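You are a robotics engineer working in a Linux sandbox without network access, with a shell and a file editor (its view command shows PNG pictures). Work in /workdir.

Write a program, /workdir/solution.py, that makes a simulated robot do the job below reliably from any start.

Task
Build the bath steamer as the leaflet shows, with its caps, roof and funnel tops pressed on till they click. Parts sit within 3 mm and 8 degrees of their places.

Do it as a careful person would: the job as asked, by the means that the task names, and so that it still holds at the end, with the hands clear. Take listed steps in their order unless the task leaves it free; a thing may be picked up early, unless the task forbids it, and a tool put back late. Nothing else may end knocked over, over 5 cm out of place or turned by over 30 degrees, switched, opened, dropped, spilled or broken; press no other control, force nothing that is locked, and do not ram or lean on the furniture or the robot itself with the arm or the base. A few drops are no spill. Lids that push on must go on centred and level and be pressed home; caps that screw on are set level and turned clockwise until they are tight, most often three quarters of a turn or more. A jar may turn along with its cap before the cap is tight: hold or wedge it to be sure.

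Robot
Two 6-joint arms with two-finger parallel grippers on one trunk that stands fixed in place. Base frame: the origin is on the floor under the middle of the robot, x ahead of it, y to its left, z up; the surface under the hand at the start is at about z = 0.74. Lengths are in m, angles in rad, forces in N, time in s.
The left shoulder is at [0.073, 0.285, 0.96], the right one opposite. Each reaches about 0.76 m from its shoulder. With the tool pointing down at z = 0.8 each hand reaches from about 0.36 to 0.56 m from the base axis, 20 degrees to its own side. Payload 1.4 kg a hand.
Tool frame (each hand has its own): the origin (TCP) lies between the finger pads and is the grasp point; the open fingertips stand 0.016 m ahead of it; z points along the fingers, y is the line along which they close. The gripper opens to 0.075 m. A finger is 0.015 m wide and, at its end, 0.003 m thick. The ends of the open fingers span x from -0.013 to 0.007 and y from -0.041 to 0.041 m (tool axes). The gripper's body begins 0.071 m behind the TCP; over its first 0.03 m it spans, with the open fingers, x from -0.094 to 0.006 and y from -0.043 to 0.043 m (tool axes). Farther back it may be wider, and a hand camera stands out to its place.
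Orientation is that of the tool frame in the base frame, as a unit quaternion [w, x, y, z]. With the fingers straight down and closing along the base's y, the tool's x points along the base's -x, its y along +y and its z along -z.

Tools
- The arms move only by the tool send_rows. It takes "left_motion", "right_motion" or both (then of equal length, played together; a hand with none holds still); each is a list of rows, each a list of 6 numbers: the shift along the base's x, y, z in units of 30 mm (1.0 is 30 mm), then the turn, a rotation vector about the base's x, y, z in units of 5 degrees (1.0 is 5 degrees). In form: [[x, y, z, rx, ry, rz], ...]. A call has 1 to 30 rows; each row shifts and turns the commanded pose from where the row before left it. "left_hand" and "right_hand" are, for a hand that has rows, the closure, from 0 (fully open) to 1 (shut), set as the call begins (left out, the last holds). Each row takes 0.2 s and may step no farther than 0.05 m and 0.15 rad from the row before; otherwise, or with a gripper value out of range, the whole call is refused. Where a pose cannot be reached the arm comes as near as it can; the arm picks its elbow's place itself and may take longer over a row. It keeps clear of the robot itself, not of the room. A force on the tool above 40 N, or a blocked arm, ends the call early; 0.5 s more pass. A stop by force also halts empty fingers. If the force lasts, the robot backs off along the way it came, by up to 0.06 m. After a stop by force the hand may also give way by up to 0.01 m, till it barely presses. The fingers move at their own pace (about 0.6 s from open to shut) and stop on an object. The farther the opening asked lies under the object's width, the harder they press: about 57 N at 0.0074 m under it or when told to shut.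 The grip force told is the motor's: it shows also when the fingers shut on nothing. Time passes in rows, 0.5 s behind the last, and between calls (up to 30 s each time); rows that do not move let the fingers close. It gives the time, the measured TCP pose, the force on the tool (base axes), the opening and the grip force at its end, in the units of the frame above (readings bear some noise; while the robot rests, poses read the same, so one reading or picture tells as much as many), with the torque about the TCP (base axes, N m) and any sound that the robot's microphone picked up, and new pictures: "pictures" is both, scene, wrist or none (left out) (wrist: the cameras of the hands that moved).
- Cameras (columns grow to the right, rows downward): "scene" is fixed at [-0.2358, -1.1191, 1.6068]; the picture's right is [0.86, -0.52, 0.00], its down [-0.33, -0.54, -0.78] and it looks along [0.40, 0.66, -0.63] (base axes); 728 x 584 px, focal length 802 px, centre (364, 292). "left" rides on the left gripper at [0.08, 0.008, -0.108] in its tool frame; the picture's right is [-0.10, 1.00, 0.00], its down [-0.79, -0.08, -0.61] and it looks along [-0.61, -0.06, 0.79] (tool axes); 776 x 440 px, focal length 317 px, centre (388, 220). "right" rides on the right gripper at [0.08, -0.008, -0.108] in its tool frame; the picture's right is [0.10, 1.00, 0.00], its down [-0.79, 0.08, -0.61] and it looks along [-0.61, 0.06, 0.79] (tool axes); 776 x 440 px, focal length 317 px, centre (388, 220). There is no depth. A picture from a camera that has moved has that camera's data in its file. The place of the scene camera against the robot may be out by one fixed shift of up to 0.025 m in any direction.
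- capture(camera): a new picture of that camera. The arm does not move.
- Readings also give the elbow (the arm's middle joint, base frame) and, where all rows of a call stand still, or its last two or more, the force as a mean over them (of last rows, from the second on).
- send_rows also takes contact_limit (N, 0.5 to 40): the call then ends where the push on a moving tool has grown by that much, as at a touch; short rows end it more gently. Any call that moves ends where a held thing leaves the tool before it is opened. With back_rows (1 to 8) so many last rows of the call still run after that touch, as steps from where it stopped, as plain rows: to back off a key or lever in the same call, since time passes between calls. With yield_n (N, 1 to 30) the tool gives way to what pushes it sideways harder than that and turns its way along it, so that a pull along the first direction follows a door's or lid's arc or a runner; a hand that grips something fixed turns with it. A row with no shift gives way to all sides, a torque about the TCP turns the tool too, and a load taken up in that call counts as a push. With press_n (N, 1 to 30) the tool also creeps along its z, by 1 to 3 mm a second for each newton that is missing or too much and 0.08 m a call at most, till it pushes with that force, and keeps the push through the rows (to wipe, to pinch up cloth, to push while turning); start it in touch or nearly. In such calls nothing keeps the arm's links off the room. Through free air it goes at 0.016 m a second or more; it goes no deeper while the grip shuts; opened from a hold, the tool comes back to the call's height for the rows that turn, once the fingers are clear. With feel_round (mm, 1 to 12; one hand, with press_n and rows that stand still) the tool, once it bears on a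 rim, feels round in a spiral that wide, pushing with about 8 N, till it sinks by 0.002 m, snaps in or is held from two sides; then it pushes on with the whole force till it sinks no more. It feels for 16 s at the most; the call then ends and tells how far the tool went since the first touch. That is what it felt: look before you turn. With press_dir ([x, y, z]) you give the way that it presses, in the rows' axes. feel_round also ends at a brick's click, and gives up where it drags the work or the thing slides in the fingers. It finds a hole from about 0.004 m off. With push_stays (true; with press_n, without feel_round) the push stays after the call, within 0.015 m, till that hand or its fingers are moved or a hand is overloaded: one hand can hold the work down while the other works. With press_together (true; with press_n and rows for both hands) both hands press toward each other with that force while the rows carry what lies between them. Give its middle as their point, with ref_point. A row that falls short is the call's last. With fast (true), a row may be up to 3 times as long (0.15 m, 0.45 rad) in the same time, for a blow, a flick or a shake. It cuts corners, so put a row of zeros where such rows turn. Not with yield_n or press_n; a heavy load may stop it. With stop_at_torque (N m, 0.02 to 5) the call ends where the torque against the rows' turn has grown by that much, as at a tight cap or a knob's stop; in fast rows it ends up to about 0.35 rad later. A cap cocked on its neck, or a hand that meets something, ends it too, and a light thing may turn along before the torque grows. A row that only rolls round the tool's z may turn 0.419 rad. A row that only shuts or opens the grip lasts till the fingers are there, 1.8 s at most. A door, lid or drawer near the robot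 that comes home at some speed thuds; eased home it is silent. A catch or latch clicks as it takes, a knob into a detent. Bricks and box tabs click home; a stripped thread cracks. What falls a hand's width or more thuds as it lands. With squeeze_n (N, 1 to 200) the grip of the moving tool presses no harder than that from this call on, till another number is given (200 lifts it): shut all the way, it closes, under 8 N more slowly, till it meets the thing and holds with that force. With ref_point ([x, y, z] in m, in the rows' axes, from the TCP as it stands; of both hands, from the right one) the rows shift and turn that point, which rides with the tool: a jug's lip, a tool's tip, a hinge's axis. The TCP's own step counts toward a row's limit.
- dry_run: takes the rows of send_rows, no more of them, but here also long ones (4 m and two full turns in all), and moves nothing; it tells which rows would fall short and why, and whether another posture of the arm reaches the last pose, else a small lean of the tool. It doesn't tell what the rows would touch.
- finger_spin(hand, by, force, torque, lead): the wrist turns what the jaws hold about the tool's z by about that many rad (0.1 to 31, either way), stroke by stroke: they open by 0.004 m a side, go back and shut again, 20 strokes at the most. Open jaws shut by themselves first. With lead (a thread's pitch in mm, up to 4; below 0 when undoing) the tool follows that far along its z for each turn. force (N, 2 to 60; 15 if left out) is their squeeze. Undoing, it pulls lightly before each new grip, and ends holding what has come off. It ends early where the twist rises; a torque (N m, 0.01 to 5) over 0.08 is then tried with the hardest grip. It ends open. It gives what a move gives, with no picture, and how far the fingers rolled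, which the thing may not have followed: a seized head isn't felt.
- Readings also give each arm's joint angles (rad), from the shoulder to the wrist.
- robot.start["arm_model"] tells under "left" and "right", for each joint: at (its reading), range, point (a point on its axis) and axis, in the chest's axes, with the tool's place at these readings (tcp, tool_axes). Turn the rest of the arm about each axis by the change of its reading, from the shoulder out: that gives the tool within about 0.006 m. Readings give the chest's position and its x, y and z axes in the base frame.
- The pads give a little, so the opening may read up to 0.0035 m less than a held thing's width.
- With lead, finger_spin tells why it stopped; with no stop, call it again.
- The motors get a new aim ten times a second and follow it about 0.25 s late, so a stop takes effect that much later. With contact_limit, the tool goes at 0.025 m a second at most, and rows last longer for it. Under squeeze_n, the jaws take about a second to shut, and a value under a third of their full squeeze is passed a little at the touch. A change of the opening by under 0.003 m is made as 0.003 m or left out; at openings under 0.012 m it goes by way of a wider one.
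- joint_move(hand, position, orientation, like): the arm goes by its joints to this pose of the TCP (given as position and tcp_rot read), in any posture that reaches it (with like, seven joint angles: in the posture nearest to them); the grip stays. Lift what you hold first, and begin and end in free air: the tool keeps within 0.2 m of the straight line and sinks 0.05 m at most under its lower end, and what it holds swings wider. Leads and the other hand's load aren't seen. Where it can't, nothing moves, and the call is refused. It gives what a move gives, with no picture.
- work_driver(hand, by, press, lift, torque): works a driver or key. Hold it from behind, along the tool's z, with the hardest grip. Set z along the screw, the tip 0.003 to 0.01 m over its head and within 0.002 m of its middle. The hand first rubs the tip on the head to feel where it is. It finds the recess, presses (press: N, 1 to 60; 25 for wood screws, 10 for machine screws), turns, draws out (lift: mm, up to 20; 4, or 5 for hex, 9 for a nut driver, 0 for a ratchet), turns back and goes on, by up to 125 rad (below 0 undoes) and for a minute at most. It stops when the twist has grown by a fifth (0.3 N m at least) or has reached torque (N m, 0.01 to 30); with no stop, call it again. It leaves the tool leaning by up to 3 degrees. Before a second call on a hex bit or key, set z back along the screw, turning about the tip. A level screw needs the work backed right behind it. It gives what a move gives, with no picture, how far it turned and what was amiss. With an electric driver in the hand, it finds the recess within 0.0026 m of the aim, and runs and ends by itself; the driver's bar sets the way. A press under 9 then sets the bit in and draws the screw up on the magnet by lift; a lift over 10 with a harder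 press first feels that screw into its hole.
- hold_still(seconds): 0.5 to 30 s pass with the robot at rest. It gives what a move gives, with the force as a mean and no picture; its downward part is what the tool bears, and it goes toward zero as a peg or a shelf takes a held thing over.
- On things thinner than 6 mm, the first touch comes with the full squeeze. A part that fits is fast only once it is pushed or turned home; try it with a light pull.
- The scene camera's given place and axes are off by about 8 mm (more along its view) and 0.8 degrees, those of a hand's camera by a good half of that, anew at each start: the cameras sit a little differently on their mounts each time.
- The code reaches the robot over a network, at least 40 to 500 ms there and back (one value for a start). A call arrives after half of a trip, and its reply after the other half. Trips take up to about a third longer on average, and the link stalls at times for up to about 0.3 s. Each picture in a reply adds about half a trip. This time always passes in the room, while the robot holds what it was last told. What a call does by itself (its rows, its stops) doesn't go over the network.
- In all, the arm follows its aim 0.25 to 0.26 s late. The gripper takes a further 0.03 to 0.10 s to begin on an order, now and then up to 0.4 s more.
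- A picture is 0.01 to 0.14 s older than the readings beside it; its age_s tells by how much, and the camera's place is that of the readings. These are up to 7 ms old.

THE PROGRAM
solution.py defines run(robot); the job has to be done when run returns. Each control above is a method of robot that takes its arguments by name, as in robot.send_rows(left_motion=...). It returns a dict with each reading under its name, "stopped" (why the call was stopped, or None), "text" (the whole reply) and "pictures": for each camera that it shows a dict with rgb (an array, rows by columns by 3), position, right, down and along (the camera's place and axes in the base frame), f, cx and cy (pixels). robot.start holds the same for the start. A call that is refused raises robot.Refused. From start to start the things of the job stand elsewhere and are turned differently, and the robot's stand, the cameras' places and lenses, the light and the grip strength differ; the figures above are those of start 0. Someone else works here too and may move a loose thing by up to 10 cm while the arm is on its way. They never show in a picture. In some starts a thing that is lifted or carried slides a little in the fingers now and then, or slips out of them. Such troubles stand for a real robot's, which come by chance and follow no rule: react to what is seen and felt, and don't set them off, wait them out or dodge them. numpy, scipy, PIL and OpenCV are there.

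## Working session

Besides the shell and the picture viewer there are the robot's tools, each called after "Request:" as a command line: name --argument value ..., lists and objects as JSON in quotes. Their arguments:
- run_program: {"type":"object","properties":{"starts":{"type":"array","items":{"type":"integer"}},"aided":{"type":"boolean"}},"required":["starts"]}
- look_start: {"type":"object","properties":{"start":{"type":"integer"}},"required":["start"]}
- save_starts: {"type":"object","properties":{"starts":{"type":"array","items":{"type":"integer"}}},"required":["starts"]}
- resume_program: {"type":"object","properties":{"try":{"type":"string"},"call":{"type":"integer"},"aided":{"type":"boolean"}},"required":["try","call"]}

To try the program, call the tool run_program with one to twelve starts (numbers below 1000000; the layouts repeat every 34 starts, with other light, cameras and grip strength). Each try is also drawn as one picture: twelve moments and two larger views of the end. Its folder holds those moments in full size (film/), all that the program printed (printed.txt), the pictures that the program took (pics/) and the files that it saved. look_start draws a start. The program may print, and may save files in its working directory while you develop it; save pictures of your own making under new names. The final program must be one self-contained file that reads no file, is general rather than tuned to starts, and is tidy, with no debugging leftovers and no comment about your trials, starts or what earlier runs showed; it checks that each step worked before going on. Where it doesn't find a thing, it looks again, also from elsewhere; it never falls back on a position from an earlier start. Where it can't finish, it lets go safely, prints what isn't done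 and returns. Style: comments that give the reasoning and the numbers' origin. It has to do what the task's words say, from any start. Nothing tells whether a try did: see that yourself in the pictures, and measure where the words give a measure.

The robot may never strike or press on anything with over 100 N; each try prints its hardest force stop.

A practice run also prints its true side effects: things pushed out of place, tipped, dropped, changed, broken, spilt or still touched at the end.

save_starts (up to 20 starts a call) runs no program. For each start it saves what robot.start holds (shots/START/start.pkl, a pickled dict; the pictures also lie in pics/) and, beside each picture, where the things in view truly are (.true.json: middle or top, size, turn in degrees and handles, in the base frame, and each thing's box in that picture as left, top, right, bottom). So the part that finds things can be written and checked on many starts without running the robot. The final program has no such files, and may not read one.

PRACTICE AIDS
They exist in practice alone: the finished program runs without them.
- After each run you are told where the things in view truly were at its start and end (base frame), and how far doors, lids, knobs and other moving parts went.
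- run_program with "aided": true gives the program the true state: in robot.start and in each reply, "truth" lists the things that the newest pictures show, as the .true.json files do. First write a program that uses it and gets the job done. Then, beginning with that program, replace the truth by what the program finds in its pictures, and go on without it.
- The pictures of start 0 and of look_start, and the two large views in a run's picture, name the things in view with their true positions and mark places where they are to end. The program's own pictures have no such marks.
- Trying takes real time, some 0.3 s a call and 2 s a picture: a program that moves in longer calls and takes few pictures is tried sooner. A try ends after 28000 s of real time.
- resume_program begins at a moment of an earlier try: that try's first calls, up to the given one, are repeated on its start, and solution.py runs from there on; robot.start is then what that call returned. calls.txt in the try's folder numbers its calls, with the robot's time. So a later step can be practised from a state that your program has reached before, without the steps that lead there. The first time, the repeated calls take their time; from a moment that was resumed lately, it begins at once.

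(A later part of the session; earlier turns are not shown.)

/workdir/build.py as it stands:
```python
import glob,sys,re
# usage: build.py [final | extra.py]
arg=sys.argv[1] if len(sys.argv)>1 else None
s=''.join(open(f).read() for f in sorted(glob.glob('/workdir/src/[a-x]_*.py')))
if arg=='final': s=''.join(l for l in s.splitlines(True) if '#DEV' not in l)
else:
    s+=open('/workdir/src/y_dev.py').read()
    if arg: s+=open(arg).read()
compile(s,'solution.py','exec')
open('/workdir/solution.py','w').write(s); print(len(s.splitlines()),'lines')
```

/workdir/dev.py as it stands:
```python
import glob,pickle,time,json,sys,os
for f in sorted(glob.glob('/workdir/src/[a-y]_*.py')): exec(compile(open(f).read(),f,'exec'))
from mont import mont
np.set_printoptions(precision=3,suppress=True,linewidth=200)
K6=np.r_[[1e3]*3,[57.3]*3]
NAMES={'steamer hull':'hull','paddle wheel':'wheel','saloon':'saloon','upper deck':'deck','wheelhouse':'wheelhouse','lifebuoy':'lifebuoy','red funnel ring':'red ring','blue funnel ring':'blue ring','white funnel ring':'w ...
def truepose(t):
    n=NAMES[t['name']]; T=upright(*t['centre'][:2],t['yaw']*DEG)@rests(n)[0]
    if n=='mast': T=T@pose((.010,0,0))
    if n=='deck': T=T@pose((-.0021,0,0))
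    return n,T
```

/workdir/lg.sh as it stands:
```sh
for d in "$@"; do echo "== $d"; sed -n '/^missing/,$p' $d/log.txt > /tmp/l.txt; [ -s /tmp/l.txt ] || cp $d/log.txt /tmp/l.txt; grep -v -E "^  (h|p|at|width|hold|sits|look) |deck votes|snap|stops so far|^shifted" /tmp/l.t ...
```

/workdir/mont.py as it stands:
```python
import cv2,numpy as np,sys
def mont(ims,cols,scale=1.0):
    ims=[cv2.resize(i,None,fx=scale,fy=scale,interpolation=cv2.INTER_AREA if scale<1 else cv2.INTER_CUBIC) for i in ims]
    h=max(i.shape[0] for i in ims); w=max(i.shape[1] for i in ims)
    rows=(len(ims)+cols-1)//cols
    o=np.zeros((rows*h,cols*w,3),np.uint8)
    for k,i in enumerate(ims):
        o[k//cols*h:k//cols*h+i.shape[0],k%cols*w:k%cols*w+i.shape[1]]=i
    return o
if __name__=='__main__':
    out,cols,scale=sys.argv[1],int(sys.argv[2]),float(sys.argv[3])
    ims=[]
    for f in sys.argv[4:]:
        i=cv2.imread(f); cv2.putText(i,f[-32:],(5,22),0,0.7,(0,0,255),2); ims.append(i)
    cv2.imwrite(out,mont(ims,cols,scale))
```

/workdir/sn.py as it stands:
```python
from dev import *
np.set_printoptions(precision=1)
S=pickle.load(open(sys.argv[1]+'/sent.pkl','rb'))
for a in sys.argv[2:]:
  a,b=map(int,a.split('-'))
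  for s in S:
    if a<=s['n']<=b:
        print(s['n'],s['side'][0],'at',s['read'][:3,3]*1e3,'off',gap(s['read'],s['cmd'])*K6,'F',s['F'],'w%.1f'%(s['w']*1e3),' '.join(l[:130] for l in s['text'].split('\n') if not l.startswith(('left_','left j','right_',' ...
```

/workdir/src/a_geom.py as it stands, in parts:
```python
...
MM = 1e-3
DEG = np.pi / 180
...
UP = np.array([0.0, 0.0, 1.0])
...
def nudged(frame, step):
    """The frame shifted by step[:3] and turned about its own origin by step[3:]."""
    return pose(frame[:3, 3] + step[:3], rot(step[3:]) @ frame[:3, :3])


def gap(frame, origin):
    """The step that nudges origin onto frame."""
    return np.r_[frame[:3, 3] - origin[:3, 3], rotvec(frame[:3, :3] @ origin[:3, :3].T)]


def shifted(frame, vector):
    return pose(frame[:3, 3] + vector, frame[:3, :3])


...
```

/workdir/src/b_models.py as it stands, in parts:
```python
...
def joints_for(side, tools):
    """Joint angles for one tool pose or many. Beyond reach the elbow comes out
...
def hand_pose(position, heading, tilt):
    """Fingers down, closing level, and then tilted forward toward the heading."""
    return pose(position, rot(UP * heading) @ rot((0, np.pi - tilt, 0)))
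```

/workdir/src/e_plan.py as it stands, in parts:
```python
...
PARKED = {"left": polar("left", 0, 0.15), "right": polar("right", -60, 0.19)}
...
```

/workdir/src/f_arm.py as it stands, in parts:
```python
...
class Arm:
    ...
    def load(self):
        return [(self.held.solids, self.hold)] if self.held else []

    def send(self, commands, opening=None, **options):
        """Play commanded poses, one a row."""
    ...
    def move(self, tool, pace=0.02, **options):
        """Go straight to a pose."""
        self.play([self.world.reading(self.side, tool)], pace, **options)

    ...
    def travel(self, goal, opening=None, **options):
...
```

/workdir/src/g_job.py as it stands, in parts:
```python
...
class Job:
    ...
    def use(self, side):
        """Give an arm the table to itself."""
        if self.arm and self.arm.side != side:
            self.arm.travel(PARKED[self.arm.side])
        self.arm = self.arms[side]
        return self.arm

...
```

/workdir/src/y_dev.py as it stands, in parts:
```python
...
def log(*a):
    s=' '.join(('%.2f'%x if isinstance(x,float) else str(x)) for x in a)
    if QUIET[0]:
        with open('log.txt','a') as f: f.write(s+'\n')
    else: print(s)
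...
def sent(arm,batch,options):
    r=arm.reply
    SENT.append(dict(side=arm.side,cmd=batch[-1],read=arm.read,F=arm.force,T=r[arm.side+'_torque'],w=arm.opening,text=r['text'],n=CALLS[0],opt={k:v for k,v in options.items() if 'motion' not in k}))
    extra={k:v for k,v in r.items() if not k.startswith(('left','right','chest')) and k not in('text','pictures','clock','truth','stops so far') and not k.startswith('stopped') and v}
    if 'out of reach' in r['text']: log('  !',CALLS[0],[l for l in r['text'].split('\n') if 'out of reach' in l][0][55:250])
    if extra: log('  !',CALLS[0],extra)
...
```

Request:
run_program --starts '[5,10,21,23,26,29,33,8]' --aided true

```text
start 5: the program ran to its end; ended at 996 s after 525 calls; force stops 0; side effects: none; picture: runs/020_start5/film.png
truly, at the start (base frame, m): steamer hull middle [0.473, -0.176, 0.806], turned 163.0 degrees; paddle wheel middle [0.424, 0.216, 0.766], turned -37.0 degrees; saloon middle [0.654, 0.167, 0.755], turned -107.0 degrees; upper deck middle [0.381, 0.043, 0.753], turned -69.0 degrees; wheelhouse middle [0.259, -0.172, 0.757], turned 102.0 degrees; lifebuoy middle [0.269, -0.428, 0.745], turned -9.0 degrees; red funnel ring middle [0.525, -0.411, 0.748], turned 89.0 degrees; blue funnel ring middle [0.536, -0.691, 0.748], turned 133.0 degrees; white funnel ring middle [0.315, -0.633, 0.748], turned 57.0 degrees; white funnel ring middle [0.629, -0.305, 0.748], turned 121.0 degrees; blue funnel ring middle [0.45, -0.443, 0.748], turned -3.0 degrees; red funnel ring middle [0.379, -0.68, 0.748], turned 125.0 degrees; toy captain middle [0.582, -0.528, 0.763], turned 168.0 degrees; toy sailor middle [0.269, -0.017, 0.763], turned 156.0 degrees; mast middle [0.47,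 -0.403, 0.788], turned 175.0 degrees; bearing cap middle [0.554, -0.043, 0.746], turned -3.0 degrees
truly, at the end (base frame, m): steamer hull middle [0.447, -0.18, 0.806], turned 151.0 degrees; paddle wheel middle [0.578, -0.253, 0.78], turned -29.0 degrees; saloon middle [0.472, -0.193, 0.791], turned -29.0 degrees; upper deck middle [0.469, -0.192, 0.819], turned 151.0 degrees; wheelhouse middle [0.413, -0.162, 0.832], turned -48.0 degrees; lifebuoy middle [0.527, -0.225, 0.82], turned 95.0 degrees; red funnel ring middle [0.494, -0.206, 0.823], turned 14.0 degrees; blue funnel ring middle [0.493, -0.206, 0.855], turned -112.0 degrees; white funnel ring middle [0.494, -0.206, 0.839], turned 11.0 degrees; white funnel ring middle [0.45, -0.181, 0.839], turned 122.0 degrees; blue funnel ring middle [0.45, -0.182, 0.823], turned 177.0 degrees; red funnel ring middle [0.449, -0.182, 0.855], turned -103.0 degrees; toy captain middle [0.378, -0.115, 0.799], turned 157.0 degrees; toy sailor middle [0.355, -0.155, 0.799], turned 84.0 degrees; mast middle [0.324, -0.108, 0.824], turned -41.0 degrees; bearing cap middle [0.597, -0.22, 0.792], turned 10.0 degrees

start 10: the program ran to its end; ended at 215 s after 65 calls; force stops 0; side effects: ut boat wheel is still touched; picture: runs/020_start10/film.png
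truly, at the start (base frame, m): steamer hull middle [0.563, -0.098, 0.806], turned 41.0 degrees; paddle wheel middle [0.481, 0.292, 0.766], turned 137.0 degrees; saloon middle [0.67, 0.223, 0.755], turned -176.0 degrees; upper deck middle [0.436, 0.166, 0.753], turned 178.0 degrees; wheelhouse middle [0.434, 0.091, 0.757], turned -143.0 degrees; lifebuoy middle [0.423, -0.283, 0.745], turned -24.0 degrees; red funnel ring middle [0.367, -0.095, 0.748], turned -71.0 degrees; blue funnel ring middle [0.647, -0.445, 0.748], turned 53.0 degrees; white funnel ring middle [0.679, -0.303, 0.748], turned -126.0 degrees; white funnel ring middle [0.352, -0.188, 0.748], turned -128.0 degrees; blue funnel ring middle [0.351, -0.267, 0.748], turned 26.0 degrees; red funnel ring middle [0.421, -0.426, 0.748], turned -29.0 degrees; toy captain middle [0.332, 0.083, 0.763], turned -21.0 degrees; toy sailor middle [0.496, -0.545, 0.763], turned 55.0 degrees; mast middle [0.389, -0.354, 0.788], turned 50.0 degrees; bearing cap middle [0.393, 0.237, 0.746], turned -162.0 degrees
truly, at the end (base frame, m): steamer hull middle [0.525, -0.139, 0.806], turned 41.0 degrees; paddle wheel middle [0.347, 0.13, 0.774], turned -180.0 degrees; saloon middle [0.67, 0.223, 0.755], turned -176.0 degrees; upper deck middle [0.436, 0.166, 0.754], turned 176.0 degrees; wheelhouse middle [0.434, 0.091, 0.757], turned -143.0 degrees; lifebuoy middle [0.423, -0.283, 0.745], turned -24.0 degrees; red funnel ring middle [0.367, -0.095, 0.748], turned -71.0 degrees; blue funnel ring middle [0.647, -0.445, 0.748], turned 53.0 degrees; white funnel ring middle [0.679, -0.303, 0.748], turned -126.0 degrees; white funnel ring middle [0.352, -0.188, 0.748], turned -128.0 degrees; blue funnel ring middle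 [0.351, -0.267, 0.748], turned 26.0 degrees; red funnel ring middle [0.421, -0.426, 0.748], turned -29.0 degrees; toy captain middle [0.332, 0.083, 0.763], turned -21.0 degrees; toy sailor middle [0.496, -0.545, 0.763], turned 55.0 degrees; mast middle [0.389, -0.354, 0.788], turned 50.0 degrees; bearing cap middle [0.393, 0.237, 0.746], turned -162.0 degrees
Not done: wheel, cap, cap, saloon, deck, red ring, blue ring, white ring, white ring, blue ring, red ring, funnel top, funnel top, wheelhouse, roof, mast, lifebuoy, sailor, captain

start 21: the program ran to its end; ended at 214 s after 54 calls; force stops 0; side effects: ut boat wheel is still touched; picture: runs/020_start21/film.png
truly, at the start (base frame, m): steamer hull middle [0.476, -0.102, 0.806], turned -107.0 degrees; paddle wheel middle [0.607, 0.264, 0.766], turned 15.0 degrees; saloon middle [0.732, 0.291, 0.755], turned -101.0 degrees; upper deck middle [0.652, 0.042, 0.753], turned 98.0 degrees; wheelhouse middle [0.347, 0.401, 0.757], turned 72.0 degrees; lifebuoy middle [0.37, 0.106, 0.745], turned 160.0 degrees; red funnel ring middle [0.589, -0.319, 0.748], turned 171.0 degrees; blue funnel ring middle [0.33, -0.228, 0.748], turned 74.0 degrees; white funnel ring middle [0.403, -0.396, 0.748], turned 40.0 degrees; white funnel ring middle [0.43, -0.491, 0.748], turned -62.0 degrees; blue funnel ring middle [0.672, -0.098, 0.748], turned -158.0 degrees; red funnel ring middle [0.648, -0.191, 0.748], turned -79.0 degrees; toy captain middle [0.604, -0.165, 0.763], turned -6.0 degrees; toy sailor middle [0.48, -0.303, 0.763], turned -61.0 degrees; mast middle [0.342, -0.152, 0.788], turned 101.0 degrees; bearing cap middle [0.52, 0.296, 0.746], turned -162.0 degrees
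truly, at the end (base frame, m): steamer hull middle [0.476, -0.102, 0.806], turned -107.0 degrees; paddle wheel middle [0.251, -0.188, 0.757], turned 0.0 degrees; saloon middle [0.732, 0.291, 0.755], turned -101.0 degrees; upper deck middle [0.652, 0.042, 0.753], turned 98.0 degrees; wheelhouse middle [0.347, 0.401, 0.757], turned 72.0 degrees; lifebuoy middle [0.37, 0.106, 0.745], turned 160.0 degrees; red funnel ring middle [0.589, -0.319, 0.748], turned 171.0 degrees; blue funnel ring middle [0.33, -0.228, 0.748], turned 74.0 degrees; white funnel ring middle [0.403, -0.396, 0.748], turned 40.0 degrees; white funnel ring middle [0.43, -0.491, 0.748], turned -62.0 degrees; blue funnel ring middle [0.672, -0.098, 0.748], turned -158.0 degrees; red funnel ring middle [0.648, -0.191, 0.748], turned -79.0 degrees; toy captain middle [0.604, -0.165, 0.763], turned -6.0 degrees; toy sailor middle [0.48, -0.303, 0.763], turned -61.0 degrees; bearing cap middle [0.52, 0.296, 0.746], turned -162.0 degrees; bearing cap middle [0.405, 0.179, 0.746], turned 64.0 degrees
Not done: wheel, cap, cap, saloon, deck, red ring, blue ring, white ring, white ring, blue ring, red ring, funnel top, funnel top, wheelhouse, roof, mast, lifebuoy, sailor, captain

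start 23: the program ran to its end; ended at 958 s after 532 calls; force stops 0; side effects: none; picture: runs/020_start23/film.png
truly, at the start (base frame, m): steamer hull middle [0.614, -0.051, 0.806], turned -69.0 degrees; paddle wheel middle [0.555, 0.263, 0.766], turned -162.0 degrees; saloon middle [0.655, 0.225, 0.755], turned -89.0 degrees; upper deck middle [0.438, 0.297, 0.753], turned -81.0 degrees; wheelhouse middle [0.38, 0.117, 0.757], turned -122.0 degrees; lifebuoy middle [0.453, -0.332, 0.745], turned 34.0 degrees; red funnel ring middle [0.467, -0.041, 0.748], turned -165.0 degrees; blue funnel ring middle [0.484, -0.263, 0.748], turned -93.0 degrees; white funnel ring middle [0.556, -0.38, 0.748], turned 141.0 degrees; white funnel ring middle [0.371, -0.095, 0.748], turned 46.0 degrees; blue funnel ring middle [0.527, -0.558, 0.748], turned 102.0 degrees; red funnel ring middle [0.537, -0.447, 0.748], turned -131.0 degrees; toy captain middle [0.436, -0.27, 0.763], turned 48.0 degrees; toy sailor middle [0.666, -0.299, 0.763], turned -153.0 degrees; mast middle [0.765, -0.331, 0.788], turned -104.0 degrees; bearing cap middle [0.712, 0.339, 0.746], turned -56.0 degrees
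truly, at the end (base frame, m): steamer hull middle [0.506, -0.107, 0.806], turned -87.0 degrees; paddle wheel middle [0.496, 0.044, 0.78], turned 93.0 degrees; saloon middle [0.504, -0.079, 0.791], turned -86.0 degrees; upper deck middle [0.505, -0.082, 0.819], turned -85.0 degrees; wheelhouse middle [0.511, -0.144, 0.832], turned 142.0 degrees; lifebuoy middle [0.499, -0.015, 0.82], turned 131.0 degrees; red funnel ring middle [0.502, -0.054, 0.823], turned 107.0 degrees; blue funnel ring middle [0.503, -0.054, 0.855], turned -176.0 degrees; white funnel ring middle [0.503, -0.054, 0.839], turned -123.0 degrees; white funnel ring middle [0.506, -0.104, 0.839], turned 101.0 degrees; blue funnel ring middle [0.506, -0.104, 0.823], turned -157.0 degrees; red funnel ring middle [0.506, -0.104, 0.855], turned -177.0 degrees; toy captain middle [0.488, -0.2, 0.799], turned 78.0 degrees; toy sailor middle [0.535, -0.197, 0.799], turned 47.0 degrees; mast middle [0.514, -0.229, 0.824], turned -93.0 degrees; bearing cap middle [0.459, 0.042, 0.792], turned -25.0 degrees

start 26: the program ran to its end; ended at 1144 s after 577 calls; force stops 0; side effects: none; picture: runs/020_start26/film.png
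truly, at the start (base frame, m): steamer hull middle [0.578, -0.116, 0.806], turned 47.0 degrees; paddle wheel middle [0.584, 0.149, 0.766], turned 141.0 degrees; saloon middle [0.644, 0.328, 0.755], turned 128.0 degrees; upper deck middle [0.435, 0.203, 0.753], turned -94.0 degrees; wheelhouse middle [0.378, -0.1, 0.757], turned -62.0 degrees; lifebuoy middle [0.354, 0.134, 0.745], turned 170.0 degrees; red funnel ring middle [0.438, -0.407, 0.748], turned -121.0 degrees; blue funnel ring middle [0.622, -0.472, 0.748], turned 17.0 degrees; white funnel ring middle [0.584, -0.412, 0.748], turned -45.0 degrees; white funnel ring middle [0.755, -0.392, 0.748], turned -123.0 degrees; blue funnel ring middle [0.361, -0.184, 0.748], turned 150.0 degrees; red funnel ring middle [0.368, -0.374, 0.748], turned -114.0 degrees; toy captain middle [0.526, -0.471, 0.763], turned -87.0 degrees; toy sailor middle [0.575, -0.315, 0.763], turned -162.0 degrees; mast middle [0.463, -0.333, 0.788], turned 135.0 degrees; bearing cap middle [0.526, 0.33, 0.746], turned -146.0 degrees
truly, at the end (base frame, m): steamer hull middle [0.436, -0.024, 0.806], turned 77.0 degrees; paddle wheel middle [0.404, -0.172, 0.78], turned -102.0 degrees; saloon middle [0.43, -0.051, 0.791], turned 77.0 degrees; upper deck middle [0.431, -0.048, 0.819], turned 76.0 degrees; wheelhouse middle [0.447, 0.014, 0.832], turned -85.0 degrees; lifebuoy middle [0.415, -0.112, 0.82], turned -132.0 degrees; red funnel ring middle [0.424, -0.076, 0.823], turned -130.0 degrees; blue funnel ring middle [0.425, -0.076, 0.855], turned 62.0 degrees; white funnel ring middle [0.424, -0.076, 0.839], turned -65.0 degrees; white funnel ring middle [0.436, -0.027, 0.839], turned -103.0 degrees; blue funnel ring middle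 [0.436, -0.028, 0.823], turned -135.0 degrees; red funnel ring middle [0.436, -0.027, 0.855], turned 10.0 degrees; toy captain middle [0.48, 0.061, 0.799], turned -177.0 degrees; toy sailor middle [0.435, 0.071, 0.799], turned -104.0 degrees; mast middle [0.464, 0.095, 0.824], turned 77.0 degrees; bearing cap middle [0.365, -0.163, 0.792], turned -95.0 degrees

start 29: the program ran to its end; ended at 1184 s after 554 calls; force stops 0; side effects: none; picture: runs/020_start29/film.png
truly, at the start (base frame, m): steamer hull middle [0.545, -0.16, 0.806], turned -91.0 degrees; paddle wheel middle [0.67, 0.171, 0.766], turned -82.0 degrees; saloon middle [0.689, 0.022, 0.755], turned -42.0 degrees; upper deck middle [0.418, -0.011, 0.753], turned -109.0 degrees; wheelhouse middle [0.728, -0.213, 0.757], turned -128.0 degrees; lifebuoy middle [0.446, -0.384, 0.745], turned -71.0 degrees; red funnel ring middle [0.453, -0.294, 0.748], turned 59.0 degrees; blue funnel ring middle [0.416, -0.464, 0.748], turned -167.0 degrees; white funnel ring middle [0.541, -0.501, 0.748], turned -54.0 degrees; white funnel ring middle [0.715, -0.341, 0.748], turned -112.0 degrees; blue funnel ring middle [0.391, -0.259, 0.748], turned 45.0 degrees; red funnel ring middle [0.648, -0.263, 0.748], turned -173.0 degrees; toy captain middle [0.481, -0.512, 0.763], turned 103.0 degrees; toy sailor middle [0.74, -0.51, 0.763], turned -20.0 degrees; mast middle [0.381, -0.144, 0.788], turned 36.0 degrees; bearing cap middle [0.529, 0.242, 0.746], turned -151.0 degrees
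truly, at the end (base frame, m): steamer hull middle [0.55, -0.16, 0.806], turned -94.0 degrees; paddle wheel middle [0.56, -0.01, 0.78], turned -94.0 degrees; saloon middle [0.552, -0.132, 0.791], turned 86.0 degrees; upper deck middle [0.552, -0.136, 0.819], turned -93.0 degrees; wheelhouse middle [0.549, -0.2, 0.832], turned -73.0 degrees; lifebuoy middle [0.556, -0.069, 0.82], turned -168.0 degrees; red funnel ring middle [0.554, -0.107, 0.823], turned -14.0 degrees; blue funnel ring middle [0.554, -0.107, 0.855], turned 145.0 degrees; white funnel ring middle [0.554, -0.107, 0.839], turned -87.0 degrees; white funnel ring middle [0.551, -0.157, 0.839], turned -124.0 degrees; blue funnel ring middle [0.55, -0.157, 0.823], turned 95.0 degrees; red funnel ring middle [0.55, -0.157, 0.855], turned 165.0 degrees; toy captain middle [0.52, -0.251, 0.799], turned 136.0 degrees; toy sailor middle [0.566, -0.254, 0.799], turned 133.0 degrees; mast middle [0.541, -0.282, 0.824], turned -95.0 degrees; bearing cap middle [0.599, -0.013, 0.792], turned -67.0 degrees

start 33: the program ran to its end; ended at 1026 s after 545 calls; force stops 0; side effects: none; picture: runs/020_start33/film.png
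truly, at the start (base frame, m): steamer hull middle [0.553, -0.208, 0.806], turned -90.0 degrees; paddle wheel middle [0.504, 0.051, 0.766], turned 172.0 degrees; saloon middle [0.623, 0.293, 0.755], turned -132.0 degrees; upper deck middle [0.397, 0.001, 0.753], turned 77.0 degrees; wheelhouse middle [0.375, -0.428, 0.757], turned -15.0 degrees; lifebuoy middle [0.5, -0.428, 0.745], turned 2.0 degrees; red funnel ring middle [0.415, -0.153, 0.748], turned -38.0 degrees; blue funnel ring middle [0.463, -0.575, 0.748], turned -22.0 degrees; white funnel ring middle [0.705, -0.353, 0.748], turned -107.0 degrees; white funnel ring middle [0.377, -0.305, 0.748], turned -110.0 degrees; blue funnel ring middle [0.452, -0.355, 0.748], turned -6.0 degrees; red funnel ring middle [0.561, -0.428, 0.748], turned 23.0 degrees; toy captain middle [0.441, -0.228, 0.763], turned -153.0 degrees; toy sailor middle [0.473, -0.18, 0.763], turned -13.0 degrees; mast middle [0.585, -0.497, 0.788], turned -20.0 degrees; bearing cap middle [0.666, -0.058, 0.746], turned 51.0 degrees
truly, at the end (base frame, m): steamer hull middle [0.548, -0.204, 0.806], turned -96.0 degrees; paddle wheel middle [0.564, -0.053, 0.78], turned 85.0 degrees; saloon middle [0.551, -0.176, 0.791], turned -96.0 degrees; upper deck middle [0.551, -0.179, 0.819], turned -95.0 degrees; wheelhouse middle [0.546, -0.241, 0.832], turned -170.0 degrees; lifebuoy middle [0.557, -0.112, 0.82], turned -100.0 degrees; red funnel ring middle [0.553, -0.151, 0.823], turned -100.0 degrees; white funnel ring middle [0.549, -0.2, 0.839], turned -109.0 degrees; white funnel ring middle [0.553, -0.151, 0.839], turned 165.0 degrees; blue funnel ring middle [0.554, -0.151, 0.855], turned 68.0 degrees; red funnel ring middle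 [0.548, -0.201, 0.855], turned -4.0 degrees; toy captain middle [0.516, -0.293, 0.799], turned -161.0 degrees; toy sailor middle [0.562, -0.298, 0.799], turned -63.0 degrees; mast middle [0.535, -0.325, 0.824], turned -97.0 degrees; bearing cap middle [0.526, -0.049, 0.792], turned 52.0 degrees; bearing cap middle [0.602, -0.057, 0.792], turned -88.0 degrees

start 8: the program ran to its end; ended at 930 s after 448 calls; force stops 0; side effects: none; picture: runs/020_start8/film.png
truly, at the start (base frame, m): steamer hull middle [0.497, -0.119, 0.806], turned -83.0 degrees; paddle wheel middle [0.472, 0.109, 0.766], turned 102.0 degrees; saloon middle [0.574, 0.173, 0.755], turned -97.0 degrees; upper deck middle [0.332, 0.207, 0.753], turned 116.0 degrees; wheelhouse middle [0.384, 0.02, 0.757], turned -158.0 degrees; lifebuoy middle [0.438, -0.395, 0.745], turned 137.0 degrees; red funnel ring middle [0.651, -0.407, 0.748], turned 171.0 degrees; blue funnel ring middle [0.695, -0.094, 0.748], turned 143.0 degrees; white funnel ring middle [0.642, -0.311, 0.748], turned -6.0 degrees; white funnel ring middle [0.545, -0.398, 0.748], turned -96.0 degrees; blue funnel ring middle [0.386, -0.22, 0.748], turned -68.0 degrees; red funnel ring middle [0.59, -0.322, 0.748], turned -60.0 degrees; toy captain middle [0.395, -0.078, 0.763], turned 150.0 degrees; toy sailor middle [0.305, -0.137, 0.763], turned -33.0 degrees; mast middle [0.6, -0.466, 0.788], turned -155.0 degrees; bearing cap middle [0.392, 0.346, 0.746], turned 83.0 degrees
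truly, at the end (base frame, m): steamer hull middle [0.498, -0.12, 0.806], turned -84.0 degrees; paddle wheel middle [0.481, 0.03, 0.78], turned 96.0 degrees; saloon middle [0.495, -0.093, 0.791], turned -83.0 degrees; upper deck middle [0.495, -0.095, 0.819], turned -83.0 degrees; wheelhouse middle [0.503, -0.159, 0.832], turned -36.0 degrees; lifebuoy middle [0.488, -0.03, 0.82], turned 175.0 degrees; red funnel ring middle [0.498, -0.117, 0.855], turned -129.0 degrees; blue funnel ring middle [0.492, -0.068, 0.855], turned 117.0 degrees; white funnel ring middle [0.498, -0.117, 0.839], turned 14.0 degrees; white funnel ring middle [0.492, -0.068, 0.839], turned 3.0 degrees; red funnel ring middle [0.493, -0.068, 0.823], turned -83.0 degrees; toy captain middle [0.486, -0.214, 0.799], turned 172.0 degrees; toy sailor middle [0.531, -0.209, 0.799], turned -139.0 degrees; mast middle [0.511, -0.242, 0.824], turned -82.0 degrees; bearing cap middle [0.519, 0.034, 0.792], turned 137.0 degrees; bearing cap middle [0.444, 0.026, 0.792], turned -3.0 degrees
```

```bash
cd /workdir; N=45 ./lg.sh runs/020_start*
```

```text
== runs/020_start10
missing []
wheel left 2.96 False call 19 [6, 6]
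wheel right 1.46 True call 37 [6, 6]
lost hull
found hull 0.85 [ 516.4 -140.   740. ] 1.00
TROUBLE 46 the hull isn't where it was
  ! off 49 [-3.9 -2.9 17.8  0.1  1.1  0.5] [ 0.  -2.5 19.5]
TROUBLE 49 the right hand has met something
  ! off 51 [-1.7 -2.8 16.8  0.   0.5  0.2] [ 0.2 -2.7 20.9]
TROUBLE 51 the right hand has met something
  ! off 53 [-1.7 -2.8 16.6  0.2  0.3  0.2] [ 0.1 -3.5 19.4]
TROUBLE 53 the right hand has met something
  ! off 55 [-2.2 -2.7 17.   0.2  0.5  0.1] [-1.4 -2.6 18.9]
TROUBLE 55 the right hand has met something
  ! off 57 [-1.9 -2.7 16.8  0.3  0.6  0.2] [-0.9 -3.7 17.5]
TROUBLE 57 the right hand has met something
  ! off 59 [-2.7 -3.7 16.4 -0.1  0.4  0.3] [ 0.9 -2.8 22. ]
TROUBLE 59 the right hand has met something
  ! off 61 [-2.2 -2.6 16.5  0.   0.3  0.3] [ 0.8 -2.5 18.1]
TROUBLE 61 the right hand has met something
  ! off 63 [-3.1 -1.3 16.3  0.2  0.4  0.4] [-0.5 -2.4 19.4]
TROUBLE 63 the right hand has met something
  ! off 65 [-2.7 -1.7 16.4  0.3  0.5  0.1] [ 0.9 -1.6 19.3]
real 312.68 cpu 40.17 calls 65
== runs/020_start21
missing []
wheel left 2.95 True call 19 [20, -12]
TROUBLE 33 the left hand doesn't get to its aim
poor route 34 0.00 17
  ! 36 n: row 18 (row 18: the arm can't take that pose from this posture; short by 0.013 m and 0.0 rad)
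TROUBLE 36 the left arm stopped: out of reach
  ! off 38 [ 0.2  2.9 11.9 -0.1 -0.1 -0.3] [-0.5  1.8 15.7]
TROUBLE 38 the left hand has met something
  ! off 40 [ 0.8  1.9 12.2 -0.2 -0.1 -0.2] [-1.5  2.2 15.8]
TROUBLE 40 the left hand has met something
  ! off 42 [-0.2  2.3 12.  -0.1 -0.2 -0.2] [ 0.8  1.1 17.3]
TROUBLE 42 the left hand has met something
  ! off 44 [ 0.   2.2 12.2 -0.3 -0.1 -0.5] [ 0.1  1.6 15.8]
TROUBLE 44 the left hand has met something
  ! off 46 [ 0.6  4.  11.8  0.2  0.1 -0.2] [-0.4 -1.  16.5]
TROUBLE 46 the left hand has met something
  ! off 48 [ 0.2  2.7 11.5  0.1 -0.1 -0.6] [-0.4  1.5 14.5]
TROUBLE 48 the left hand has met something
  ! off 50 [ 0.6  5.2 11.3  0.  -0.  -0.7] [-0.2 -0.8 17.1]
TROUBLE 50 the left hand has met something
  ! off 52 [ 0.3  5.  11.6  0.1 -0.  -0.3] [-1.3  1.4 15.2]
TROUBLE 52 the left hand has met something
  ! off 54 [ 1.1  3.7 11.7 -0.1 -0.1 -0.7] [-1.1  1.3 14.3]
real 315.47 cpu 37.28 calls 54
== runs/020_start23
missing []
cap left 4.00 True call 61 [45, 45]
saloon None inf False call 84 
CLEAR None inf
FETCH 2.06
  press [ 3.6 -1.4 -3.1 -0.2 -0.7 -0.1] [1.3 0.9 5.3]
  slid [10.5 -5.2 -3.3 -1.  -2.3 -0.6] [ 1.2 -0.6  1.8]
lost saloon
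found saloon 0.92 [579.3 235.6 740. ] 1.00
saloon left 8.40 False call 94 [15, 15]
wheelhouse right 3.20 True call 357 [40, 40]
TOW roof 11.97 2.84 [28, 28]
  press [0. 0. 0. 0. 0. 0.] [-4.1 -0.9  1.1]
  slid [ 7.   0.4  0.3  0.1 -1.4  0.3] [3.2 1.7 1.8]
mast right 6.59 True call 411 [54, 54]
TROUBLE 420 the right hand doesn't get to its aim
mast right 8.47 True call 421 [63, 63]
lost mast
TROUBLE 423 the mast isn't where it was
found mast 0.76 [ 773.9 -341.1  740. ] 1.00
lifebuoy right 3.85 True call 449 [21, 22]
sailor right 6.52 False call 471 [34, 34]
captain right 2.88 True call 510 [0, 0]
real 1084.90 cpu 147.71 calls 532
== runs/020_start26
missing []
wheel left 3.50 False call 19 [25, 12]
cap left 3.32 True call 55 [40, 40]
cap left 1.81 False call 83 [8, 8]
lost cap
TROUBLE 85 the cap isn't where it was
found cap 0.87 [387.3 418.7 740. ] 1.00
cap left 1.81 False call 86 [8, 8]
cap right 0.29 True call 101 [8, 8]
saloon left 5.23 False call 126 [-16, -16]
saloon right 0.95 True call 142 [22, 22]
deck left 2.65 False call 163 [8, 8]
roof right 2.88 True call 414 [34, 34]
TOW mast 12.86 4.71 [50, 50]
  press [ 0.4  0.2 -0.2  0.  -0.  -0.1] [-4.6  1.9  2.2]
  slid [ 2.1  0.2 -0.4  0.  -0.3 -0.2] [ 2.7 -1.1 -0.5]
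mast right 2.70 False call 454 [15, 15]
sailor right 1.76 True call 519 [-8, -8]
captain right 4.99 False call 541 [8, 8]
captain left 3.42 True call 557 [8, 8]
real 1245.13 cpu 139.75 calls 577
== runs/020_start29
missing [saloon]
wheel left 9.15 False call 19 [40, 40]
wheel left 3.54 True call 35 [5, 54]
lost mast
found mast 0.67 [ 398.3 -139.7  740. ] 1.00
cap left 1.44 True call 91 [28, 28]
found saloon 0.76 [700.8  17.8 740. ] 1.00
saloon left 9.49 False call 115 [45, 45]
saloon right 2.62 True call 134 [28, 28]
poor route 137 0.00 10
deck left 3.82 False call 160 [8, 8]
blue ring right 1.71 True call 221 [22, 22]
lost blue ring
TROUBLE 224 the blue ring isn't where it was
found blue ring 0.90 [ 389.4 -380.5  740. ] 1.00
lifebuoy right 4.82 True call 468 [-16, -16]
sailor right 15.54 False call 491 [58, 58]
captain right 3.07 True call 531 [34, 34]
real 1247.80 cpu 148.08 calls 554
== runs/020_start33
missing []
wheel left 3.60 True call 19 [12, 54]
cap left 5.52 False call 39 [34, 34]
cap right 7.87 True call 86 [40, 40]
  ! off 87 [-4.   1.1 -7.2 -0.2  0.9 -0.3] [ 6.   3.2 -0.5]
saloon left 5.06 False call 117 [28, 28]
red ring right 1.51 True call 181 [15, 15]
TROUBLE 196 the right hand doesn't get to its aim
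white ring right 3.89 True call 271 [40, 40]
TROUBLE 280 the right hand doesn't get to its aim
roof right 5.42 True call 409 [50, 50]
mast right 3.22 False call 438 [22, 22]
captain right 3.08 True call 523 [34, 34]
real 1166.74 cpu 142.45 calls 545
== runs/020_start5
missing []
TOW wheel 3.21 1.61 [8, 8]
  press [-0.1  0.3 -0.3 -0.  -0.   0. ] [-0.3 -1.8  3.4]
  slid [ 0.9 -1.8 -0.1 -0.3 -0.1  0.8] [-0.3 -1.3  0.5]
wheel left 3.46 False call 30 [6, 6]
lost wheel
TROUBLE 34 the wheel isn't where it was
found wheel 0.78 [478.9 158.8 765.8] 1.00
wheel left 3.47 False call 35 [7, 6]
cap right 2.06 True call 95 [22, 22]
saloon None inf False call 122 
CLEAR None inf
FETCH 2.00
  press [ 4.  -0.8 -2.5 -0.1 -1.   0. ] [-4.7  0.9  2.8]
  slid [ 9.1 -2.4 -2.2 -0.2 -2.1  0. ] [ 3.2 -1.3  2.3]
saloon left 3.73 False call 136 [0, 0]
saloon right 2.17 True call 152 [34, 34]
poor route 155 0.00 11
lifebuoy right 2.68 True call 449 [8, 8]
TROUBLE 456 the lifebuoy slipped out of the fingers
found lifebuoy 0.80 [ 333.9 -425.8  740. ] 1.00
captain right 3.20 True call 494 [-16, -16]
  JAM 511
real 1064.09 cpu 123.86 calls 525
== runs/020_start8
missing []
saloon left 3.64 True call 82 [34, 34]
deck left 3.64 False call 103 [8, 8]
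captain right 3.26 True call 427 [34, 34]
real 993.97 cpu 114.13 calls 448
```

```bash
cd /workdir && sed -n '/call 37/,/off 51/p' runs/020_start10/log.txt | grep -v votes | cut -c1-130; echo; sed -n '/call 19/,/off 40/p' runs/020_start21/log.txt | grep -v votes| cut -c1-130; python3 sn.py runs/020_start21 26-38 | cut -c1-120;  python3 sn.py runs/020_start33 189-197 274-281 | cut -c1-120; python3 sn.py runs/020_start23 414-421 | cut -c1-120
```

```text
wheel right 1.46 True call 37 [6, 6]
  look 39 hull:0.36
  look 40 hull:0.38
  at [-0.1  0.1  0.8  0.2  0.1 -0.1] [ 0.7 -0.3  2.9]
  width 42.80 44.20 [-1.5 -1.6  3.5]
  hold 0.68 [-0.6 -0.  -1.5  0.1  0.1 -0.1]
  look 45 hull:0.27
  hold 0.61 [-0.2  0.  -0.9 -0.   3.1  0. ]
lost hull
found hull 0.85 [ 516.4 -140.   740. ] 1.00
  look 46 hull:0.25
TROUBLE 46 the hull isn't where it was
  hold 0.85 [ 0.3 -0.  -0.3  0.1  0.3 -0. ]
  ! off 49 [-3.9 -2.9 17.8  0.1  1.1  0.5] [ 0.  -2.5 19.5]
TROUBLE 49 the right hand has met something
  hold 0.84 [-0.2 -0.   0.2  0.1 -0.1 -0.1]
  ! off 51 [-1.7 -2.8 16.8  0.   0.5  0.2] [ 0.2 -2.7 20.9]

wheel left 2.95 True call 19 [20, -12]
  at [-0.1  0.6  0.4 -0.  -0.1  0.2] [0.6 0.  0.4]
  width 42.80 44.20 [ 3.5 -0.3  2.9]
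  hold 0.55 [-0.9  0.1  0.3  0.7 -2.6 -0.9]
  look 26 wheel:0.55
  hold 0.49 [-0.1  0.  -0.1  0.2  0.8 -0.2]
  look 27 wheel:0.49
TROUBLE 33 the left hand doesn't get to its aim
  hold 0.53 [-0.1  0.  -0.2  0.3  1.1 -0.2]
  look 34 wheel:0.53
poor route 34 0.00 17
  ! 36 n: row 18 (row 18: the arm can't take that pose from this posture; short by 0.013 m and 0.0 rad)
TROUBLE 36 the left arm stopped: out of reach
  hold 0.46 [-0.4 -0.  -0.4  0.2  1.9  0. ]
  look 37 wheel:0.46
  ! off 38 [ 0.2  2.9 11.9 -0.1 -0.1 -0.3] [-0.5  1.8 15.7]
TROUBLE 38 the left hand has met something
  hold 0.45 [-0.4  0.  -0.4  0.1  1.4  0.1]
  look 39 wheel:0.45
  ! off 40 [ 0.8  1.9 12.2 -0.2 -0.1 -0.2] [-1.5  2.2 15.8]
26 l at [521.   39.3 877.6] off [ 1.6  0.8 -2.3  0.6 -0.  -0.2] F [ 3.3 -1.1 -0.8] w42.8 
27 l at [520.9  36.7 830.2] off [ 0.6  1.7 -1.8  0.5  0.2  0.4] F [ 3.1 -1.9 -0.7] w42.8 
28 l at [521.1  35.6 823.3] off [ 0.7  1.  -1.8  0.4 -0.1  0.4] F [-1.9  0.3 -0.3] w42.8 
29 l at [522.5  34.3 825.8] off [ 2.5  0.3 -0.5  0.2 -0.5  0.3] F [-1.8  1.5 -0.2] w42.8 
30 l at [521.3  34.  824.4] off [ 2.6 -0.1 -1.6  0.3 -0.4  0.3] F [ 1.5 -0.9 -0.5] w42.8 
31 l at [519.   34.9 822.6] off [ 0.9  0.5 -4.   0.5  0.1  0.3] F [ 1.1  0.1 -0.9] w42.8 
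32 l at [523.6  33.4 828.3] off [ 4.7 -0.6  0.2  0.1 -0.7  0.3] F [-4.9  1.7  0.5] w42.8 
33 l at [518.3  35.4 823.7] off [ 1.4  0.7 -2.7  0.4  0.1  0.3] F [ 4.4 -1.8 -1.2] w42.8 
34 l at [523.1  34.4 857.6] off [ 4.8  0.   1.8  0.1 -0.9  0.3] F [-4.6  1.8  0.5] w42.8 
35 l at [ 335.2 -101.   956.8] off [ 0.2 -0.2  2.2 -0.2 -0.2  0. ] F [-3.   3.3 -1.9] w42.8 
36 l at [ 240.  -216.1  799.9] off [ 1.4  2.9 25.7 -0.3 -0.1  0.2] F [-0.7  1.7  1. ] w42.8 left hand out of reach, appr
37 l at [ 238.9 -214.   826.6] off [-1.3  1.5 -4.3  0.8  0.1 -0.1] F [ 1.2 -3.5 -0.2] w42.8 
38 l at [ 239.4 -216.5  787.7] off [ 0.2  2.9 11.9 -0.1 -0.1 -0.3] F [-0.5  1.8 15.7] w42.8 
189 r at [ 551.1 -144.1  965.5] off [ 1.6  0.5  2.7  0.1 -0.7 -0.3] F [-4.5 -1.1 -1.5] w23.8 
190 r at [ 551.9 -144.5  911. ] off [ 1.1  0.3 -0.9 -0.1  0.2 -0.2] F [3.7 1.8 0.3] w23.8 
191 r at [ 557.  -143.4  909.3] off [ 4.5  1.   2.7  0.1 -0.5 -0.2] F [-4.4 -1.2 -1.4] w23.8 
192 r at [ 551.  -144.6  905.3] off [ 1.3  0.4  0.2 -0.1  0.4 -0.2] F [5.5 1.3 0.1] w23.8 
193 r at [ 553.7 -144.5  909.3] off [ 3.   0.4  3.5  0.1 -0.4 -0.2] F [-4.8 -0.7 -0.8] w23.8 
194 r at [ 551.1 -144.9  904.3] off [ 1.3  0.   0.  -0.1  0.4 -0.2] F [4.7 1.4 0. ] w23.8 
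195 r at [ 553.7 -144.6  907.7] off [ 2.9  0.   2.1  0.2 -0.2 -0.2] F [-4.  -1.3 -0.7] w23.8 
196 r at [ 550.4 -144.9  904.8] off [ 0.4 -0.3 -0.2 -0.1  0.4 -0.1] F [4.7 1.3 0.8] w23.8 
197 r at [ 553.  -143.2  937. ] off [ 1.5  1.1  2.6  0.2 -0.5  0. ] F [-3.3 -1.7 -0.5] w23.8 
274 r at [ 699.2 -352.8  787.8] off [ 0.1  1.3  1.1 -0.  -0.  -0.3] F [ 3.8  0.2 -0.7] w38.5 
275 r at [ 699.1 -353.2  775.9] off [ 0.1  1.7  1.7 -0.  -0.  -0.3] F [-0.5 -0.2  0. ] w38.5 
276 r at [ 699.4 -353.1  774.3] off [ 0.5  2.4  0.7 -0.   0.1 -0.3] F [-5.5  0.3  1. ] w38.5 
277 r at [ 700.3 -354.8  775.2] off [ 1.6  1.2  1.3 -0.  -0.1 -0.3] F [ 0.3 -0.2  0.8] w38.5 
278 r at [ 700.3 -354.9  775.1] off [ 2.3  0.7  1.4 -0.1 -0.1 -0.4] F [0.3 0.1 0.3] w38.5 
279 r at [ 700.2 -354.9  775. ] off [ 3.   0.2  1.4 -0.1 -0.1 -0.4] F [ 0.6  0.5 -0.1] w38.5 
280 r at [ 696.1 -354.2  770.7] off [-0.4  0.4 -2.8 -0.1  0.5 -0.3] F [-0.7 -0.2 -1.2] w38.5 
281 r at [ 700.5 -353.4  799.9] off [ 2.1  1.2 -2.  -0.1 -0.1 -0.2] F [-3.  -0.3  0.5] w38.5 
414 r at [ 735.8 -342.3  822.6] off [ 1.1  0.9  1.8 -0.4 -0.2  0. ] F [-3.9  1.   1.1] w33.6 
415 r at [ 757.4 -342.9  786.6] off [ 2.8  0.8  3.9 -0.5 -0.7  0. ] F [-6.3  0.2  0.9] w33.6 
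416 r at [ 753.3 -342.6  779. ] off [ 0.1  1.3 -1.9 -0.4  0.2  0. ] F [ 3.9 -0.3 -0.8] w33.6 
417 r at [ 757.8 -343.4  787.8] off [ 3.4  0.7  4.  -0.5 -0.7  0. ] F [1.8 0.1 0. ] w33.6 
418 r at [ 752.3 -342.6  777.5] off [-0.5  1.4 -3.8 -0.3  0.5  0.1] F [ 4.9 -0.4 -1.7] w33.6 
419 r at [ 757.4 -343.4  788. ] off [ 2.7  0.9  2.9 -0.5 -0.5  0. ] F [-4.6  0.   1.1] w33.6 
420 r at [ 753.1 -343.2  779.5] off [-0.2  1.  -3.  -0.4  0.5 -0.1] F [ 3.7  0.2 -1.4] w33.6 
421 r at [ 755.9 -343.4  808.4] off [ 1.1  0.9 -2.5 -0.5 -0.1  0. ] F [-0.1  0.4 -1.7] w33.6 
```

```bash
cd /workdir && cat > /tmp/t.py <<'EOF'
import sys; sys.path.insert(0,'/workdir')
from dev import *
runs=[('020_start33','right'),('020_start23','right'),('020_start8','right'),('019_start1','right'),('020_start26','left')]
W,H=270,200
im=np.full((H*len(runs),W*6,3),255,'u1')
for r,(d,side) in enumerate(runs):
    S=[s for s in pickle.load(open(f'runs/{d}/sent.pkl','rb')) if s['side']==side]
    qc=joints_for(side,np.array([s['cmd'] for s in S])); qr=joints_for(side,np.array([s['read'] for s in S]))
    ok=np.array([abs(s['F'][2])<3 for s in S])[1:]
    dq=np.diff(qc,axis=0)[ok]*1e3; e=(qr-qc)[1:][ok]*1e3; e0=(qr[:-1]-qc[1:])[ok]*1e3
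    for j in range(6):
        x0,y0=W*j+W//2,H*r+H//2
        cv2.line(im,(x0-125,y0),(x0+125,y0),(180,)*3);cv2.line(im,(x0,y0-90),(x0,y0+90),(180,)*3)
        for t in (1,10,100):
            for sg in (-1,1): cv2.line(im,(x0+int(sg*18*np.arcsinh(t)),y0-90),(x0+int(sg*18*np.arcsinh(t)),y0+90),(230,)*3)
        for t in (-10,-5,5,10): cv2.line(im,(x0-125,y0-7*t),(x0+125,y0-7*t),(230,)*3)
        for a,b,c in zip(dq[:,j],e[:,j],e0[:,j]):
            if abs(b)<13.5 and abs(a)<500: cv2.circle(im,(x0+int(18*np.arcsinh(a)),y0-int(7*b)),1,(0,0,255) if abs(b-c)<.7 else (200,0,0),-1)
        cv2.putText(im,f'{d[4:]} j{j}',(W*j+3,H*r+12),0,.4,(0,0,0))
cv2.imwrite('/tmp/m.png',im)
EOF
python3 /tmp/t.py
```

```text
(no output)
```

View /tmp/m.png

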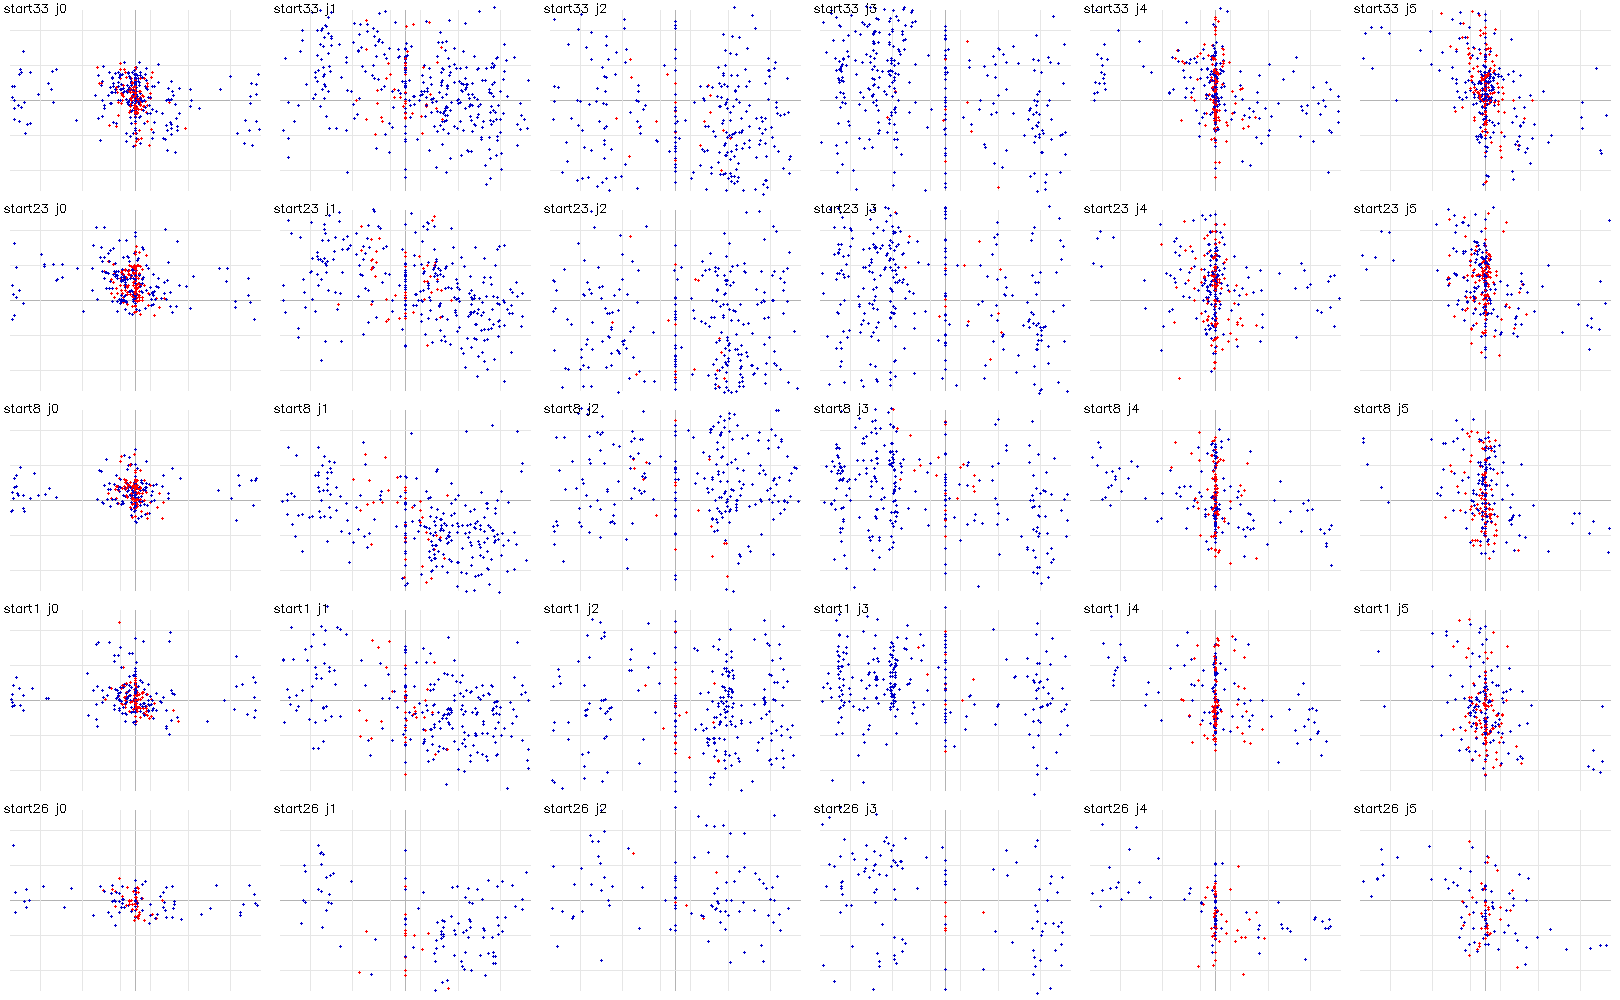

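```bash
cd /workdir && cat > x_settle.py <<'EOF'
def _run(robot):
    job=Job(robot); arm=job.use('right'); w=job.world
    job.arms['left'].travel(PARKED['left'])
    def row(tag,offs,n=1):
        out=[]
        for o in offs:
            T=shifted(base,np.array(o)*MM); arm.send([nudged(arm.command,gap(T,arm.command)*(k+1)/n) for k in range(n)])
            m=gap(arm.read,T)[:3]*1e3; out.append('%.1f,%.1f,%.1f'%(*m,))
        log(tag,' | '.join(out))
    for base in (hand_pose((.551,-.144,.95),.3,15*DEG),hand_pose((.64,-.34,.93),-.1,50*DEG)):
        arm.move(shifted(base,UP*.05)); 
        row('still',[(0,0,0)]*9,3)
        row('step-6',[(0,0,-6)]*6)
        row('step+1',[(1,0,-5)]*6)
        row('step-1',[(0,0,-6)]*6)
        row('down2.5',[(0,0,-6-2.5*k) for k in range(1,9)])
        row('up',[(0,0,10)]*3,4)
        row('down1',[(0,0,10-k) for k in range(1,11)])
        row('slow5',[(0,0,-5*k) for k in range(1,6)],10)
        row('wait',[(0,0,-25)]*4,10)
EOF
python3 build.py x_settle.py
```

```text
1941 lines
```

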